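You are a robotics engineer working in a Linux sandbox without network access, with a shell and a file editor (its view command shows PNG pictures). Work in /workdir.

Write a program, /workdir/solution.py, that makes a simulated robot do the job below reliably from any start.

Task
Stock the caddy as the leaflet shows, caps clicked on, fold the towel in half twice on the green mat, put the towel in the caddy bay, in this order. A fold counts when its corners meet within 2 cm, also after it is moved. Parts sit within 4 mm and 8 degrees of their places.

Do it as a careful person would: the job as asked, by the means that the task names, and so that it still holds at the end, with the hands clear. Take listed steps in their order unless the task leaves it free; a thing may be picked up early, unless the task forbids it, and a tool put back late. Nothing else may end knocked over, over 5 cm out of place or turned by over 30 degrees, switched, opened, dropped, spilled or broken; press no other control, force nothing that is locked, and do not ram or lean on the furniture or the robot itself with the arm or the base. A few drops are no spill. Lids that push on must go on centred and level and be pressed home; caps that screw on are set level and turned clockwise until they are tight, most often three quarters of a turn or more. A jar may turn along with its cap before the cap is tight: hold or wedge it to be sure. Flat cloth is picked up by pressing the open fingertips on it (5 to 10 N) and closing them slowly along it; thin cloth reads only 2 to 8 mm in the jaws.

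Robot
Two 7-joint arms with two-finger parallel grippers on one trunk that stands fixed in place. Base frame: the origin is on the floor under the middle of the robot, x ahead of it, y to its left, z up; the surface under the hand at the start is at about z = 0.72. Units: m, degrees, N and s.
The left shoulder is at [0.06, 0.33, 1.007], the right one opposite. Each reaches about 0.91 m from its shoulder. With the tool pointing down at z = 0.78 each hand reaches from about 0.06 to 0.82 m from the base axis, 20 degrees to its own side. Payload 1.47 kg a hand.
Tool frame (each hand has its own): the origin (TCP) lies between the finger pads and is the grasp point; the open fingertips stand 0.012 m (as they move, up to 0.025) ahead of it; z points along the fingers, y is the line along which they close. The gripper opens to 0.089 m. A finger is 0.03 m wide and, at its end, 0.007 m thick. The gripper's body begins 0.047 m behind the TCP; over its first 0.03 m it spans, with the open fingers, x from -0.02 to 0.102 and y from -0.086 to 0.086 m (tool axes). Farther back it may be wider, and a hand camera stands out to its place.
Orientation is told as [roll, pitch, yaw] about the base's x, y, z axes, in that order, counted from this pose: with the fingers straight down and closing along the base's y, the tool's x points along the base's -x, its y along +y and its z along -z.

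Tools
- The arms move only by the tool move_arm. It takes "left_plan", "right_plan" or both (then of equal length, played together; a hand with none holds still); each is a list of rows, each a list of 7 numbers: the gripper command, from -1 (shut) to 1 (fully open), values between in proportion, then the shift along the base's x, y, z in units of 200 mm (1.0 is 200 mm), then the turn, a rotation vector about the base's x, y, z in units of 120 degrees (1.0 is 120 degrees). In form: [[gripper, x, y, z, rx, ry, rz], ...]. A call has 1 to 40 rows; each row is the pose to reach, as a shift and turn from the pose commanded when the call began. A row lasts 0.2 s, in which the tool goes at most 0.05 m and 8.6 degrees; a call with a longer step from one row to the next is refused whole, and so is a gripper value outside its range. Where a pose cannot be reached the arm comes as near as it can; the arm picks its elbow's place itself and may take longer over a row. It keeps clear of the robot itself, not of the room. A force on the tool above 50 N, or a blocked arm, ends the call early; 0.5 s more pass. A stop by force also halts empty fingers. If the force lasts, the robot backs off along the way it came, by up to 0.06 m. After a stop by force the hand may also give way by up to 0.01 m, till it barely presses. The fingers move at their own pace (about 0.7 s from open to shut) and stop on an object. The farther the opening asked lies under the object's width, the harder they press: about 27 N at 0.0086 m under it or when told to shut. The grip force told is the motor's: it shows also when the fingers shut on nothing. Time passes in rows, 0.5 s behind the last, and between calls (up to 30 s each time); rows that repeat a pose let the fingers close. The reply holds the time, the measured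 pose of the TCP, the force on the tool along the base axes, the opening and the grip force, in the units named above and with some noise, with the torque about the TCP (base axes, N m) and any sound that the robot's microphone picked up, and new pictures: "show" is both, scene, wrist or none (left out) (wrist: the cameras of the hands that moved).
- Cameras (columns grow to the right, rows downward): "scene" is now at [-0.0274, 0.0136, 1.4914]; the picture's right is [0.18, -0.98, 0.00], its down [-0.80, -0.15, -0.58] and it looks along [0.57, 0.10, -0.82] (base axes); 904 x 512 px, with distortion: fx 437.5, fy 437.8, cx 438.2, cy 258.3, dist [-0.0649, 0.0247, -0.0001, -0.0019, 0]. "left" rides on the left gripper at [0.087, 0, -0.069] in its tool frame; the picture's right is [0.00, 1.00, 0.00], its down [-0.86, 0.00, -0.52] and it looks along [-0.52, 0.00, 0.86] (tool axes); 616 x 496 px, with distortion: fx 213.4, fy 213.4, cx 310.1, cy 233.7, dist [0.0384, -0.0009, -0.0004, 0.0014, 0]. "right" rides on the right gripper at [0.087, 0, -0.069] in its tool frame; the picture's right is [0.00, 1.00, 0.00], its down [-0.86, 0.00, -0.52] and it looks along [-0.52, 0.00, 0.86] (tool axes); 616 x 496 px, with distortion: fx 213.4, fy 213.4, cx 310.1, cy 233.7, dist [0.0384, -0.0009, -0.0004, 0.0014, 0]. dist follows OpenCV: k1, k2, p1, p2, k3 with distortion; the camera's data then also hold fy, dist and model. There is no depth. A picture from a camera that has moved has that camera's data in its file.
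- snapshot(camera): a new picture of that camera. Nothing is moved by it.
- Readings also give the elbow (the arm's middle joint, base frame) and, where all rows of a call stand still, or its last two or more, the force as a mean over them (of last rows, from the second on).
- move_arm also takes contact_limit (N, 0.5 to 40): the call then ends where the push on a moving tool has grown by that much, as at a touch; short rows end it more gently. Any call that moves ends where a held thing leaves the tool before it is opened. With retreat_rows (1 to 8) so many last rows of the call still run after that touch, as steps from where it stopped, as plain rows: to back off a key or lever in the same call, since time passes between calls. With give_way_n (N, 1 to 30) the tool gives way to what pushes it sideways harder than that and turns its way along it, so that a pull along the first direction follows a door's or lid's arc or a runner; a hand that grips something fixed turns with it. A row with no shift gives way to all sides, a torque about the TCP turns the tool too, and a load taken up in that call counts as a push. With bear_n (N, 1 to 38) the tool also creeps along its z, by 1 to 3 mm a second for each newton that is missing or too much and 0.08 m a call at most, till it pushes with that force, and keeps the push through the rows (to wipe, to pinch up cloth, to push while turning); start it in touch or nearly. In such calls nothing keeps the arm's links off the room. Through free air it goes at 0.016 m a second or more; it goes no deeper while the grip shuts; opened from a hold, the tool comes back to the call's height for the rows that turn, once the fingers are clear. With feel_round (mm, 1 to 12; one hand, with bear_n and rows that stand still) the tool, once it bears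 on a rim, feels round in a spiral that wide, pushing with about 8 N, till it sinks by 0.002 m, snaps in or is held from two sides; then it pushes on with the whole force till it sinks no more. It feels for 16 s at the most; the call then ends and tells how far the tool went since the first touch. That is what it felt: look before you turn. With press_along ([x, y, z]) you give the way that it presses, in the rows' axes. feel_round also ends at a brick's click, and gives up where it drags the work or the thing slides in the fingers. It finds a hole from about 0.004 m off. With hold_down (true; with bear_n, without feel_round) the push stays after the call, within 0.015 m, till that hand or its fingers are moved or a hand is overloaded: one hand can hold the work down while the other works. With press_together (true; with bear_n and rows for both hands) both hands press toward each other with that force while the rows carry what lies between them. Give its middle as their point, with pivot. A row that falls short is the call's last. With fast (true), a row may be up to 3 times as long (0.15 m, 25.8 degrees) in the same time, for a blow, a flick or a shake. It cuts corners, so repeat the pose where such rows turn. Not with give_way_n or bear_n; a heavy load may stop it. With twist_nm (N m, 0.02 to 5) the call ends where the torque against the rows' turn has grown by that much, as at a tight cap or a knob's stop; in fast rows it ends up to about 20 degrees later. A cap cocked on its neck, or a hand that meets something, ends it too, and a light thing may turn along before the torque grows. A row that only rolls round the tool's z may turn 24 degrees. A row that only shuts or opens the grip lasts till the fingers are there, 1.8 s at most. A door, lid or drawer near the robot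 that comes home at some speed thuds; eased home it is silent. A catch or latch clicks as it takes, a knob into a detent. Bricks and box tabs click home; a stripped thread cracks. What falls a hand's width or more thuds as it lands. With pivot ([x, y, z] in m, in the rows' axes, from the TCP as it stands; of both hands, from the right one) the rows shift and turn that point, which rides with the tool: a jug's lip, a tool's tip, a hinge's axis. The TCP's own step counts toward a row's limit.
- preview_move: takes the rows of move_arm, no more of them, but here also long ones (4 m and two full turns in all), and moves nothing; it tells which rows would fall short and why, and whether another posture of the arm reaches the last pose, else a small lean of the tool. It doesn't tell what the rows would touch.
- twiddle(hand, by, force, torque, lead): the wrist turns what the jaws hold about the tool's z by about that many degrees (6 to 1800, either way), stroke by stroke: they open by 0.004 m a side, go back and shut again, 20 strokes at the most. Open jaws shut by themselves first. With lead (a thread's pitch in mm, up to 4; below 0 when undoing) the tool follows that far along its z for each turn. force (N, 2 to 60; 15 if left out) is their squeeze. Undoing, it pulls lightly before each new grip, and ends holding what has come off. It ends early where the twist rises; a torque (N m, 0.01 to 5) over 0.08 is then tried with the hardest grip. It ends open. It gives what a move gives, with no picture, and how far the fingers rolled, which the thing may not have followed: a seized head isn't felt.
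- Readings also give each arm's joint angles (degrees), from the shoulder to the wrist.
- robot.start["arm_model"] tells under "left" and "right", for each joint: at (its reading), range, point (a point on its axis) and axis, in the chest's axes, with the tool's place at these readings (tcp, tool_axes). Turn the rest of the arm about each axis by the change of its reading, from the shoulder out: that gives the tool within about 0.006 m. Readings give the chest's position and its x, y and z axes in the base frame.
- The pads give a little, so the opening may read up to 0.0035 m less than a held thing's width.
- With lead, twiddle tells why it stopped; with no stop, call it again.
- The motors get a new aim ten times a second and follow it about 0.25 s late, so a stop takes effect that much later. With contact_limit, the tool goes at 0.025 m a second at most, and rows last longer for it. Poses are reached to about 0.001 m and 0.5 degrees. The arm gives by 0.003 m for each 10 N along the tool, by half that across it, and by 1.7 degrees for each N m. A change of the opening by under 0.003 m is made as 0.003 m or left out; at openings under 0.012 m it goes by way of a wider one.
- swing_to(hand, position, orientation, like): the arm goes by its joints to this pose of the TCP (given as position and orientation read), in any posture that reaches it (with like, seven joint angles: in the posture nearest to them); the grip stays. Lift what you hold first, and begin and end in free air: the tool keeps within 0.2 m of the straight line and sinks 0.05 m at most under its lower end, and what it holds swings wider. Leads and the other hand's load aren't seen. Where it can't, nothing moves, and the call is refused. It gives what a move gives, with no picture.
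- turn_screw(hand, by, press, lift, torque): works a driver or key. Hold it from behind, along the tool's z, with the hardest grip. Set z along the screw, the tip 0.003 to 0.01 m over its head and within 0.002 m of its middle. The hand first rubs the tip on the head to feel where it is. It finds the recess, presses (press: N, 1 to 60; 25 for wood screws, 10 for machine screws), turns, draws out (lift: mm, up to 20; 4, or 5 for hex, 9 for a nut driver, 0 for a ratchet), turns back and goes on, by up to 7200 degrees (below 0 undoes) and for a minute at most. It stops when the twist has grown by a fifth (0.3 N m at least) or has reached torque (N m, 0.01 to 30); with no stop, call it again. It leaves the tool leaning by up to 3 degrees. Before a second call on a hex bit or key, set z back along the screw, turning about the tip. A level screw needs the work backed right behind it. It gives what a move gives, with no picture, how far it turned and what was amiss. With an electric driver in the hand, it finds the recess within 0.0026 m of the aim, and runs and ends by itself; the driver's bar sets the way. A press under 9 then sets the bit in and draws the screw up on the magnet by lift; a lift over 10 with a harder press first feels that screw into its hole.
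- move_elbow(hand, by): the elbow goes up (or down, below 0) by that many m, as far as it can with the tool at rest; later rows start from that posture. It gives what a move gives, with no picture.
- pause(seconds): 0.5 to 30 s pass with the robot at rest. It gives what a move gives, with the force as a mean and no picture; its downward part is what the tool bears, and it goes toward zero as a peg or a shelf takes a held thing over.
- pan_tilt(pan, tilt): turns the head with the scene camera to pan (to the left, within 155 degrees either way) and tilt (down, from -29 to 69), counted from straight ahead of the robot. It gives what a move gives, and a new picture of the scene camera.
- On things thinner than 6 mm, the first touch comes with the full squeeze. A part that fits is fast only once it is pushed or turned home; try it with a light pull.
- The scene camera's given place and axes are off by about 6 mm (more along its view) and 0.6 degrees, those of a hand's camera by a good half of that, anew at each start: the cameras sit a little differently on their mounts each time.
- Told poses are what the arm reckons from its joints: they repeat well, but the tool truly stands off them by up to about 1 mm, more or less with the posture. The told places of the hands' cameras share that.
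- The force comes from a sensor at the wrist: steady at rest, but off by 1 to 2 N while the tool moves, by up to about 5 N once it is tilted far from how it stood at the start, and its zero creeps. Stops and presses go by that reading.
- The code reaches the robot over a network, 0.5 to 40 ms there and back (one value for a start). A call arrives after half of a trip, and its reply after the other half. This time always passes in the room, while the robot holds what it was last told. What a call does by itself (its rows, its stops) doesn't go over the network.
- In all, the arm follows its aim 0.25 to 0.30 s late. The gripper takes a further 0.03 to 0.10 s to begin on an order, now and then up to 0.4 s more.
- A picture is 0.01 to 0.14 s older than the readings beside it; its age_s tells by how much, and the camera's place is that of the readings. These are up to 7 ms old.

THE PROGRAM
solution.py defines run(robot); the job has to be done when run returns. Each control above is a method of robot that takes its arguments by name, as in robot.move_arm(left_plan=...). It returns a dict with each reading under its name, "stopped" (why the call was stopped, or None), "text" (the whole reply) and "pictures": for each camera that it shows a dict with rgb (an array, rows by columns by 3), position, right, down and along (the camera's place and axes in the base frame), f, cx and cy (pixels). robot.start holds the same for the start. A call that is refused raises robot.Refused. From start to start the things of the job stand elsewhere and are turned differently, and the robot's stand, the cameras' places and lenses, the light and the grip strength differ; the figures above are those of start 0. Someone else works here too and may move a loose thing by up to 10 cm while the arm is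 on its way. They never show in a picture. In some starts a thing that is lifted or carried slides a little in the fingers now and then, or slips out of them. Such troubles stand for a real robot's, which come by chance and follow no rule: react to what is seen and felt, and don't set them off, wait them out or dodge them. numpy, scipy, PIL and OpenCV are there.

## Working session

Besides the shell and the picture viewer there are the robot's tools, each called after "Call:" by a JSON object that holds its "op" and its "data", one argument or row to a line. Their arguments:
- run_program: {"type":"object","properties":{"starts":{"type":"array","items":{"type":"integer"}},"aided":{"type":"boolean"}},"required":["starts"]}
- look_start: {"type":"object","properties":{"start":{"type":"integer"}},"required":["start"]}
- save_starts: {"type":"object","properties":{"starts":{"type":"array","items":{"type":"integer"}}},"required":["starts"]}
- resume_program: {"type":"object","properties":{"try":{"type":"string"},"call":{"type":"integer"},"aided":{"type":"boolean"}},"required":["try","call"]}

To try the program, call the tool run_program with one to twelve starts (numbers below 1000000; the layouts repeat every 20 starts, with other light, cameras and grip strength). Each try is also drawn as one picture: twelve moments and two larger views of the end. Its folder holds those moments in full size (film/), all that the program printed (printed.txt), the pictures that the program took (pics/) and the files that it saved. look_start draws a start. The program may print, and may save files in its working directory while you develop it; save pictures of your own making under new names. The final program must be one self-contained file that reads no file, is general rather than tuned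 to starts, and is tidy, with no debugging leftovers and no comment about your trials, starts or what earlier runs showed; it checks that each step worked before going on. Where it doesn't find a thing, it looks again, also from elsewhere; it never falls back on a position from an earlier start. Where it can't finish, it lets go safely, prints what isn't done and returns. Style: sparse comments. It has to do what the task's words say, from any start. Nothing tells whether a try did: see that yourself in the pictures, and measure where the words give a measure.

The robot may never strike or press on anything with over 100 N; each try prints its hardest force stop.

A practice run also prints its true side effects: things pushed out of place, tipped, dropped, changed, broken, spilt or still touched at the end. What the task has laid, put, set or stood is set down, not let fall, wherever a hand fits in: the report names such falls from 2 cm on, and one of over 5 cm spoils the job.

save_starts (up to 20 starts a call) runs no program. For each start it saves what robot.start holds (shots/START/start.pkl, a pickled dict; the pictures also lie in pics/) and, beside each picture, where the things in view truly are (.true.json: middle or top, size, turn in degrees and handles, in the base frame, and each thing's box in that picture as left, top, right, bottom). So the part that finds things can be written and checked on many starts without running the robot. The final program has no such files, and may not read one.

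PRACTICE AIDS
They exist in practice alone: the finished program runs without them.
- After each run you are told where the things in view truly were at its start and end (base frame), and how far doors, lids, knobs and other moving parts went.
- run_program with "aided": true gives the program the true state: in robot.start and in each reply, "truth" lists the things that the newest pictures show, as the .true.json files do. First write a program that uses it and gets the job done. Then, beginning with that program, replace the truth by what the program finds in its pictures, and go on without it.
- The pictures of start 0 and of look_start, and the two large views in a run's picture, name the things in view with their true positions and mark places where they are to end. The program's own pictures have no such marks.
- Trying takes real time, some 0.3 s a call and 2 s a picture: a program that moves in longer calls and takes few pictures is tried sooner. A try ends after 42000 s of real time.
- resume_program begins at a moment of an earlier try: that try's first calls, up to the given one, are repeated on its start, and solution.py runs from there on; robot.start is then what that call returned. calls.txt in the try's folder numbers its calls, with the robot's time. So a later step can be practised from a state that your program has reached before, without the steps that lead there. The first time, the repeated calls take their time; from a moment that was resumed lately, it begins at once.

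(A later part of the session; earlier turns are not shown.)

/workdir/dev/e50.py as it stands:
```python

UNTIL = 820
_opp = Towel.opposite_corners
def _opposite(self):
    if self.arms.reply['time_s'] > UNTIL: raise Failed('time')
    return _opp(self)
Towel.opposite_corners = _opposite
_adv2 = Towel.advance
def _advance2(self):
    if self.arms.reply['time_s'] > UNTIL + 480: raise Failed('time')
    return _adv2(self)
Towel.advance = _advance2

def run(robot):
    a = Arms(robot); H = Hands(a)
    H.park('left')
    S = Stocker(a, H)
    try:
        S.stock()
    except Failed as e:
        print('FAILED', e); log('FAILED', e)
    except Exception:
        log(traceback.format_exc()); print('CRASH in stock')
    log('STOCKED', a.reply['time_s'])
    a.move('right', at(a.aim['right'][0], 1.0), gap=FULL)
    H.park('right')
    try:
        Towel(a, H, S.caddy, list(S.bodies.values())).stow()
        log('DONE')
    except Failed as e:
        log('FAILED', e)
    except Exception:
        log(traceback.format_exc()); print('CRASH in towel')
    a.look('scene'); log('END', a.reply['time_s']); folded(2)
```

```bash
cd /workdir && sed -n 138,285p src/60_towel.py
```

```text
                                self.arms.aim[hand][1], np.interp(share, (0, 1), gaps)) for share in shares] for hand in stances},
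                       bear_n=force, press_along=DOWN)
        log('   press', self.arms.reply['time_s'], {h: (round(1000 * (hands.tip(h)[2] - stances[h][0][2]), 1), self.arms.force(h).tolist()) for h in stances})
        hands.go({hand: [(hands.tip(hand) + (0.035 + 0.001 * force) * UP,)] for hand in stances}, step=0.02)

    def pinch(self, stances, gap, anchor=np.zeros(2)):
        """Pinch up the cloth under the stances; with an anchor direction, the finger on that side stands still."""
        arms = self.arms
        press = {'bear_n': 6, 'press_along': DOWN}
        self.go({hand: [stance] for hand, stance in stances.items()}, gap=gap, step=0.02)
        arms.play({hand: [(*arms.aim[hand], gap)] * 5 for hand in stances}, **press)
        arms.play({hand: [(arms.aim[hand][0] + at(anchor * (gap - rest) / 2, 0), arms.aim[hand][1], rest)
                          for rest in np.linspace(gap, 0.015, 10)[1:]] for hand in stances}, **press)
        arms.play({hand: [(arms.aim[hand][0] + 0.005 * UP, arms.aim[hand][1], rest) for rest in (0.015, 0.015, 0)]
                   for hand in stances})
        self.hands.go({hand: [(self.hands.tip(hand) + 0.02 * UP,)] for hand in stances}, step=0.015)
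        self.holding |= {hand for hand in stances if arms.opening(hand) >= HOLDS}
        log('   pinch', arms.reply['time_s'], {h: arms.opening(h) for h in stances})
        return self.holding >= set(stances)

    def let_go(self, which, gap=0.04):
        """Open, and draw the fingers back along the pinched ridge."""
        hands = self.hands
        self.holding -= set(which)
        self.arms.play({hand: [(*self.arms.aim[hand], gap)] for hand in which})
        hands.go({hand: [(hands.tip(hand) + at(-back * toward(hands.bearing[hand][0]), up),)
                         for back, up in ((0.015, 0.012), (0.03, 0.07))] for hand in which}, step=0.02)

    def put_down(self):
        """Lay on the mat whatever the hands still hold."""
        hands = self.hands
        self.holding = {hand for hand in self.holding if self.arms.opening(hand) >= HOLDS}
        self.withdraw([hand for hand in HANDS if hand not in self.holding])
        if self.holding:
            tips = {hand: hands.tip(hand) for hand in self.holding}
            middle = np.mean(list(tips.values()), 0)
            shift = self.mat.world(np.clip(self.mat.local(middle[:2]), -0.13, 0.13)) - middle[:2]
            if np.linalg.norm(shift) > 0.03:
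                hands.go({hand: [(at(tip, 1.05),), (at(tip[:2] + shift, 1.05),)] for hand, tip in tips.items()})
            for z, options in ((min(middle[2], MAT + 0.08), {}), (MAT + 0.025, {'contact_limit': 6})):
                hands.go({hand: [(at(hands.tip(hand), z),)] for hand in tips}, **options)
            self.let_go(list(tips))

    # Spreading

    def stance_at(self, hand, tip, height, inset=0.02, skew=0):
        point, inward = tip
        outward = heading(point - self.arms.chain[hand].shoulder[:2])
        nose = outward + np.clip(wrap(inward + skew - outward), -135, 135)
        return over(point + inset * toward(inward + skew / 3) + FINGER * toward(nose), height, nose, PITCH)

    def scoop(self, hand, tip, skew=0):
        """Pinch a tip of the towel, (point, direction of the cloth), after a close look."""
        point, *bearing = self.stance_at(hand, tip, 0)
        self.enter({hand: (point + [0, 0.1 * SIDES[hand], 0], *bearing)})
        self.go({hand: [self.stance_at(hand, tip, 0.12, 0, skew)]}, gap=0.06)
        for inset in (0.02, 0.025, 0.03):
            self.go({hand: [self.stance_at(hand, tip, 0.05, 0, skew)]}, gap=0.06)
            seen = towel_in(self.arms.look(hand), tip[0], 0.045, 0.001).tip(tip[1] + skew)
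            log('  scoop', hand, seen[0].round(3), round(seen[1]), 'from', tip[0].round(3), round(tip[1]), nearest(seen[0]))
            if np.linalg.norm(seen[0] - tip[0]) > 0.04:
                raise Missed('the towel is not where it was')
            self.go({hand: [self.stance_at(hand, seen, 0.04, inset, skew)]})
            if self.pinch({hand: self.stance_at(hand, seen, 0.004, inset, skew)}, 0.06):
                return
        raise Missed('the fingers caught no cloth')

    def loose_tip(self, outline):
        """The sharpest tip of the towel that the left hand has room to take."""
        tips = (outline.tip(inward) for inward in range(-120, 121, 15))
        tips = sorted(tips, key=lambda tip: abs(outline.angle(tip[0]) - 80) + 0.2 * abs(wrap(tip[1])))
        return next((tip for tip in tips if self.has_room('left', self.stance_at('left', tip, 0.005), 0.06)), tips[0])

    def pluck(self, outline, inward):
        """Pinch up the top layer with the left hand, a little inside the tip against a compass direction."""
        point, inward = outline.tip(inward)
        patches = (outline.near(point + inset * toward(inward), 0.025) for inset in (0.07, 0.1, 0.04))
        stances = (over(patch.mean(0), 0.008, inward + turn, pitch) for patch in patches if len(patch)
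                   for pitch in (PITCH, 0) for turn in (0, 30, -30, 60, -60, 90, -90, 180))
        for tip, *bearing in itertools.islice((stance for stance in stances if self.has_room('left', stance, 0.06)), 3):
            self.enter({'left': (tip, *bearing)})
            self.go({'left': [(at(self.hands.tip('left'), HIGH),), (at(tip, HIGH), *bearing), (tip + 0.04 * UP,)]}, gap=0.06)
            rec('pluck', tip=tip, bearing=bearing)
            if self.pinch({'left': (tip, *bearing)}, 0.06):
                return
        raise Missed('the fingers caught no cloth')

    def trail(self):
        """Let the towel hang from the left hand, and draw it out on the mat; returns the tip that hung lowest."""
        hands = self.hands
        start, way = self.mat.world([-0.225, -0.2]), toward(TRAIL)
        tip, nose = hands.tip('left'), hands.bearing['left'][0]
        round_caddy = [over((start[0], tip[1]), 0.42, nose, 0)] * bool(tip[1] < start[1] - 0.03)
        self.go({'left': [(at(tip, HIGH), nose, 0), *round_caddy, over(start, 0.47, -120, 0)]})
        self.go({'left': [over(start + s * way, height, -120, 0) for s, height in ((0.04, 0.42), (0.4, 0.17), (0.53, 0.025))]}, step=0.03)
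        return towel_in(self.arms.look('scene'), start + 0.2 * way, 0.25, 0.002).tip(TRAIL)

    def stretch(self, middle, height, line, most, form, limit):
        """Draw the hands apart until the cloth between them is taut; returns the span that leaves it just slack."""
        self.both([pair(middle, height, line, most, form)], step=0.005, contact_limit=limit)
        log('   span', round(self.held()[2], 3), [self.arms.opening(h) for h in HANDS])
        return self.held()[2] - 0.002 * limit

    def opposite_corners(self):
        """Take two opposite corners: the tip that hangs lowest is a corner, and from that one the opposite corner."""
        for turn in range(4):
            tip = self.trail()
            log('  tail', round(np.linalg.norm(tip[0] - self.hands.tip('left')[:2]), 3), round(tip[1]), nearest(tip[0]))
            if turn and np.linalg.norm(tip[0] - self.hands.tip('left')[:2]) > 0.38:
                return self.scoop('right', tip, np.clip(TRAIL - 7 - tip[1], 0, 25))
            self.let_go(['left'])
            self.go({'left': [(at(self.hands.tip('left'), MAT + 0.16),)]})
            self.scoop('left', tip)
        raise Missed('no corner of the towel came free')

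    def short_edge(self):
        """Lay the towel down folded along its diagonal, and move one hand to the free corner that lies on top."""
        end, way = self.mat.world([0.04, 0.04]), toward(DIAGONAL - 90)
        middle, line, span = self.held()
        span = min(span, 0.38)
        self.both([pair(middle, 0.17, line, span, HANGING), pair(end - 0.26 * way, 0.28, DIAGONAL, span, HANGING)])
        span = self.stretch(end - 0.26 * way, 0.28, DIAGONAL, 0.46, HANGING, 3)
        self.both([pair(end - s * way, height, DIAGONAL, span, HANGING) for s, height in
                   ((0.28, 0.24), (0.24, 0.2), (0.14, 0.15), (0.06, 0.09), (0, 0.018))], step=0.03)
        view = self.arms.look('scene')
        outline = towel_in(view, end - 0.17 * way, 0.13, 0.002)
        tips = {hand: outline.tip(DIAGONAL - 90 + 25 * side) for hand, side in SIDES.items()}
        middle = (tips['left'][0] + tips['right'][0]) / 2 + 0.05 * way
        seams = {hand: seam(view, middle, heading(self.hands.tip(hand)[:2] - tips[hand][0])) for hand in HANDS}
        tip = tips['right' if seams['right'] > 0.9 * seams['left'] else 'left']
        hand = max(HANDS, key=lambda hand: np.linalg.norm(self.hands.tip(hand)[:2] - tip[0]))
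        log('  seams', {h: round(1000 * float(v)) for h, v in seams.items()}, hand, [nearest(t[0]) for t in tips.values()])
        self.let_go([hand])
        self.scoop(hand, tip, -30 * SIDES[hand])

    def lay_out(self):
        """Let the towel hang from the ends of a short edge, and lay it out toward the robot."""
        end, way = self.mat.world([-0.165, 0.045]), toward(SPREAD)
        middle, line, span = self.held()
        span = min(span, 0.24)
        self.both([pair(middle + 0.06 * way, 0.17, line, span, AHEAD), pair(end + 0.31 * way, 0.38, SPREAD + 90, span, AHEAD)], step=0.03)
        span = self.stretch(end + 0.31 * way, 0.38, SPREAD + 90, 0.35, AHEAD, 1.5)
        self.both([pair(end + s * way, height, SPREAD + 90, span, AHEAD) for s, height in
                   ((0.34, 0.34), (0.32, 0.295), (0.24, 0.235), (0.14, 0.155), (0.04, 0.06), (0, 0.01))], step=0.03)
        self.let_go(HANDS, 0.03)
        for inset, gaps in ((0.035, (0.03, 0.07)), (0.008, (0.02, 0.06))):
            self.press(pair(end + inset * 0.707 * way, 0, SPREAD + 90, span - inset * 1.414, UPRIGHT), 5, gaps=gaps)
```

```bash
cd /workdir && sed -i 's/^IN_BAY = .*/IN_BAY = ((0, -34), (0, 11))/' src/60_towel.py && dev/mks.sh dev/ev.py dev/e50.py && timeout 300 python3 dev/mock4.py 3 2>&1 | tail -5; cat dev/harness.py | head -150; cat dev/t_bay2.py
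```

```text
2198 solution.py
STEP 1531.1000000000045 folds 2
   hang 1575.600000000005 [7, 10, 10, 11, 12, 14] z [2, 3, 3, 1] [0.003, 0.003] {'drop': 0.009}
STEP 1595.3000000000052 folds 2
   BAY 1600.0000000000052 plies [[-10, 10], [-10, 10], [0, 10]] z [2, 3, 3, 1] max 14 seen top [-74, 451] corner [-70, 4

# kinematic clearances of the towel steps in all layouts: harness.py [NAME=value ...] [layouts]
import sys; sys.path.insert(0,'/workdir/dev')
exec(open('/workdir/dev/lib.py').read())
from scipy.spatial import cKDTree
top_corner=lambda v,c,o,k: c-0.012*toward(o+30)
for n in 'log corners spread_of folded brief rec mark'.split(): globals()[n]=lambda *a,**k: None
nearest=lambda p:''
import time
args=[a for a in sys.argv[1:] if '=' not in a]
for a in sys.argv[1:]:
    if '=' in a: exec(a)
L=pickle.load(open('/workdir/tmp/layouts.pkl','rb'))
S=pickle.load(open('/workdir/shots/0/start.pkl','rb'))
class Robot:
    class Refused(Exception): pass
    def __init__(s): s.start=S; s.r=dict(S,stopped=None,time_s=0); s.rows=[]; s.taut=None
    def state(s): return {h:(np.array(s.r[h+'_position']),Rot.from_euler('xyz',s.r[h+'_orientation'],degrees=True),s.r[h+'_opening']) for h in HANDS}
    def snapshot(s,camera): return {'pictures':{camera:S['pictures'][camera]}}
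    def swing_to(s,hand,position,orientation,like=None):
        s.r=dict(s.r,text=''); s.r[hand+'_position']=position; s.r[hand+'_orientation']=orientation; s.rows.append(s.state()); s.r['time_s']+=3; return s.r
    def move_arm(s,**kw):
        s0=s.state(); n=max(len(kw.get(h+'_plan',[])) for h in HANDS); s.r=dict(s.r,text='',stopped=None); s.r['time_s']+=0.5+0.2*n
        for h in HANDS:
            if h+'_plan' in kw:
                P=np.array(kw[h+'_plan']); assert 1<=len(P)<=40 and np.abs(P[:,0]).max()<=1
                Q=np.vstack([np.zeros(7),P]); assert np.linalg.norm(np.diff(Q[:,1:4],axis=0),axis=1).max()<=0.25001
                R=Rot.from_rotvec(np.radians(Q[:,4:]*120)); assert np.degrees((R[1:]*R[:-1].inv()).magnitude()).max()<=8.6
        for i in range(n):
            for h in HANDS:
                if h+'_plan' in kw:
                    p=np.array(kw[h+'_plan'][i])
                    s.r[h+'_position']=(s0[h][0]+p[1:4]*0.2).tolist()
                    s.r[h+'_orientation']=(Rot.from_rotvec(np.radians(p[4:]*120))*s0[h][1]).as_euler('xyz',degrees=True).tolist()
                    s.r[h+'_opening']=max(0.003,(p[0]+1)/2*0.089)
            if i%2==0 or i==n-1: s.rows.append(s.state())
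            if 'contact_limit' in kw and 'left_plan' in kw and 'right_plan' in kw and s.taut:
                st=s.state(); tips=[st[h][0]-st[h][1].apply(UP)*TIP for h in HANDS]
                if np.linalg.norm(tips[0]-tips[1])>s.taut[0]: s.taut.pop(0); s.r['stopped']='x'; break
        return s.r
def rect(c,size,yaw):
    g=level_grid((0,0),np.array(size)/2,0.002,0)[...,:2].reshape(-1,2)
    return Outline(np.array(c)+g@turn2(yaw).T,0.002,np.array([0,0,.77]))
def wedge(tip,nose):
    return rect(tip+0.05*2**.5*toward(nose),(.1,.1),nose+45)
WHERE={}
def judge(A,rows,bodies,caddy):
    WHERE.clear()
    worst=dict(hand=1,arm=1,part=1,caddy=1,j7=0,j4=180,ik=0,j6=0,tiltl=0,tiltr=0)
    for st in rows:
        sk,cl={},{}
        for h,(pos,rot,gap) in st.items():
            j=A.chain[h].posture(pos,rot,0,bent=10)
            cl[h]=pos+np.vstack(hand_points(gap))@tool_axes(rot).T
            worst['tilt'+h[0]]=max(worst['tilt'+h[0]],math.degrees(np.linalg.norm(split(rot)[0])))
            if j is None: worst['ik']+=1; WHERE['ik']=h[0]+str(((pos-at(m.xy,MAT))*100).round().astype(int).tolist()); continue
            p=A.chain[h].forward(np.radians(j))[2]; pts=[p[0],p[3],p[4],p[6],pos+rot.apply(UP)*0.12]
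            sk[h]=np.vstack([np.linspace(a,b,10) for a,b in zip(pts,pts[1:])])
            worst['j7']=max(worst['j7'],abs(j[6])); worst['j4']=min(worst['j4'],j[3]); worst['j6']=max(worst['j6'],abs(j[5]-40))
            full=cl[h]; tip=pos-rot.apply(UP)*TIP-at(m.xy,MAT); tag=h[0]+str((tip*100).round().astype(int).tolist()).replace(' ','')
            v=min(*(body_distance(full,b).min() for b in bodies),*(body_distance(sk[h][:31],b).min()-0.06 for b in bodies))
            if v<worst['part']: worst['part']=v; WHERE['part']=tag
            uv=caddy.local(full[:,:2]); outside=np.linalg.norm(np.maximum(np.abs(uv)-CADDY_HALF,0),axis=-1); inside=np.clip((BAY_HALF-np.abs(uv-BAY)).min(-1),0,1)
            v=np.hypot(outside+inside,np.maximum(full[:,2]-CADDY_TOP,0)).min()
            if v<worst['caddy']: worst['caddy']=v; WHERE['caddy']=tag
        v=cKDTree(cl['left']).query(cl['right'])[0].min()
        if v<worst['hand']: worst['hand']=v; WHERE['hand']=tag
        if len(sk)==2: worst['arm']=min(worst['arm'],cKDTree(sk['left']).query(sk['right'])[0].min())
    return worst
def show(k,name,w,t):
    print(f"{k:2d} {name:7s} t{t:3.0f}",' '.join(f"{n} {v*1000:4.0f}" for n,v in w.items() if n in('hand','arm','part','caddy')),' '.join(f"{n} {v:3.0f}" for n,v in w.items() if n not in('hand','arm','part','caddy')),*(f'{n}@{v}' for n,v in WHERE.items() if n=='ik' or w[n]<0.03))
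STEPS=globals().get('STEPS','open,once,align,twice,carry').split(',')
for k in [int(a) for a in args] or (0,2,6,9,10,14,17):
    r=Robot(); A=Arms(r); H=Hands(A); caddy=Caddy(*L[k]['caddy'])
    s=Stocker.__new__(Stocker); s.caddy,s.bodies=caddy,{}
    for n in ORDER: s.bodies[n]=s.seat(n)
    bodies=list(s.bodies.values())
    T=Towel(A,H,caddy,bodies); m=T.mat=Mat(*L[k]['mat'],0,.46,.40); T.unmoved=lambda o:None
    for h in HANDS: H.park(h)
    T.half,T.short,T.force,T.top,T.low=.1795,.052,5,[0,1],[2,3]
    def towel_in(view,centre,half,cell,z=0):
        if half==0.045: return wedge(centre,LAST)
        if half==0.07:
            o=rect(centre,(.05,.05),0); o.corner=lambda outward,w:centre; return o
        if half==0.04: return rect(FLAT,(.36,.3),SPREAD)
        return QUEUE.pop(0)()
    def scoop(hand,tip,skew=0):
        globals()['LAST']=tip[1]; Towel.scoop(T,hand,tip,skew)
    T.scoop=scoop
    def apex():
        c=(H.tip('right')[:2]+H.tip('left')[:2])/2+.21*toward(DIAGONAL+90)
        return Outline(np.vstack([wedge(c+s*.04*toward(DIAGONAL),DIAGONAL-90-5*s).points for s in (-1,1)]),.002,np.array([0,0,.77]))
    tail=lambda:wedge(m.world([-.225,-.2])+.1*toward(42),42)
    def whole(hand,outline,inwards):
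        sc=[0.05*(hand=='left'),0.05*(hand=='right')]
        globals()['seam']=lambda *a: sc.pop(0)
        T.scoop('left',T.loose_tip(outline)); T.opposite_corners(); T.short_edge(); T.lay_out()
    FLAT=m.world([-.165,.045])+.15*toward(SPREAD)
    sc=m.world(globals().get('STRIP',[-0.06,0.005]))
    packet=rect(sc+.075*toward(CREASE),(.15,.18),CREASE)
    def carry(f):
        q=packet.quad(CREASE,0); T.lowest=q.corners[3]; T.square_up(q); T.hang=lambda:0; T.carry(q,q.corners[3]); T.withdraw(); T.lies_in_bay(rect(caddy.world(BAY),(.15,.18),0))
    def al(): T.even_up(rect(sc,(.3,.18),CREASE).quad(CREASE,0))
    def out(outline,inwards):
        T.pluck(outline,inwards); print('   ',np.round(H.bearing['left'])); T.trail(); T.let_go(['left'])
    for name,taut,queue,f in (('open',[.43,.25],[tail]*3+[apex],lambda:whole('right',rect(m.world([-.03,0.03]),(.2,.2),30),range(-120,121,15))),
        ('openl',[.43,.25],[tail]*3+[apex],lambda:whole('left',packet,[CREASE-225])),
        ('bay',[],[tail],lambda:out(rect(caddy.world(BAY),(.15,.18),0),-45)),
        ('once',[.26],[],lambda:T.fold_once(rect(FLAT,(.36,.3),SPREAD).quad(SPREAD,0))),
        ('twice',[],[],lambda:T.fold_twice(rect(sc,(.3,.18),CREASE).quad(CREASE,0))),
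        ('align',[],[],al),('carry',[],[],lambda:carry(0))):
        if name not in STEPS: continue
        r.rows=[]; r.taut=taut; QUEUE=queue; t0=r.r['time_s']
        try: f(); T.withdraw()
        except Missed as e: print('MISSED',e); T.holding=set(); T.withdraw()
        show(k,name,judge(A,r.rows,bodies,caddy),r.r['time_s']-t0)
exec(open('/workdir/dev/t_bay.py').read().split("def ev(")[0])
SET={k:setup(k) for k in range(20)}
def pair3(middle,height,line,span,form):
    return {h:over(middle+s*toward(line)*span/2,height,line+f[0],f[1],f[2]) for (h,s),f in zip(SIDES.items(),form)}
def skel(h,pos,rot):
    j=A.chain[h].posture(pos,rot,0,bent=10)
    if j is None: return None,999
    p=A.chain[h].forward(np.radians(j))[2]; pts=[p[0],p[3],p[4],p[6],pos+rot.apply(UP)*0.15]
    return np.vstack([np.linspace(a,b,10) for a,b in zip(pts,pts[1:])]),abs(j[6])
def ev(form,k,shift,span=0.102,arms=False):
    caddy,bodies=SET[k]
    across=(caddy.yaw+90)%180; way=toward(across-90)
    out=[1,1,1,1,0,0]
    for s,hh,gap in ((0.03,0.015,0.03),(0.03,0.07,0.03),(-0.03,0.075,0),(-0.075,0.125,0),(-0.1,0.165,0)):
        st=pair3(caddy.world(BAY)+s*way+shift*toward(across),hh,across,span,form); cl={}; sk={}
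        for h in HANDS:
            pos,rot=H.pose(h,*st[h]); full=cl[h]=pos+np.vstack(hand_points(gap))@tool_axes(rot).T
            out[1]=min(out[1],*(body_distance(full,b).min() for b in bodies))
            uv=caddy.local(full[:,:2]); outside=np.linalg.norm(np.maximum(np.abs(uv)-CADDY_HALF,0),axis=-1); inside=(BAY_HALF-np.abs(uv-BAY)).min(-1)
            out[2]=min(out[2],np.where(full[:,2]<CADDY_TOP,inside,np.hypot(outside+np.maximum(inside,0),full[:,2]-CADDY_TOP)).min())
            if arms:
                sk[h],j7=skel(h,pos,rot); out[4]=max(out[4],j7/1000); out[5]=max(out[5],math.degrees(np.linalg.norm(split(rot)[0]))/1000)
                if sk[h] is not None: out[1]=min(out[1],*(body_distance(sk[h][:31],b).min()-0.06 for b in bodies))
        out[0]=min(out[0],cKDTree(cl['left']).query(cl['right'])[0].min())
        if arms and all(v is not None for v in sk.values()): out[3]=min(out[3],cKDTree(sk['left']).query(sk['right'])[0].min())
    return np.array(out)*1000
if __name__=='__main__':
  for ks in ((0,6,14),(9,)):
   for tl in (0,-180):
    for tr in (0,-180):
     def F(x): return ((tl,x[0],x[1]),(tr,x[2],x[3]))
     def f(x):
        e=np.min([ev(F(x),k,x[4]/1000) for k in ks],0)[:3]
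        return -(np.minimum(e-[8,0,-8],[16,22,14]).min()+0.1*np.minimum(e,[25,20,10]).sum())+0.05*np.abs(x[:4]).sum()
     r=optimize.differential_evolution(f,[(-55,55),(-30,30),(-55,55),(-30,30),(-18,18)],maxiter=22,popsize=7,seed=1,polish=False)
     print(ks,tl,tr,r.x.round(),[ev(F(r.x),k,r.x[4]/1000,arms=True).round().astype(int).tolist() for k in ks])
```

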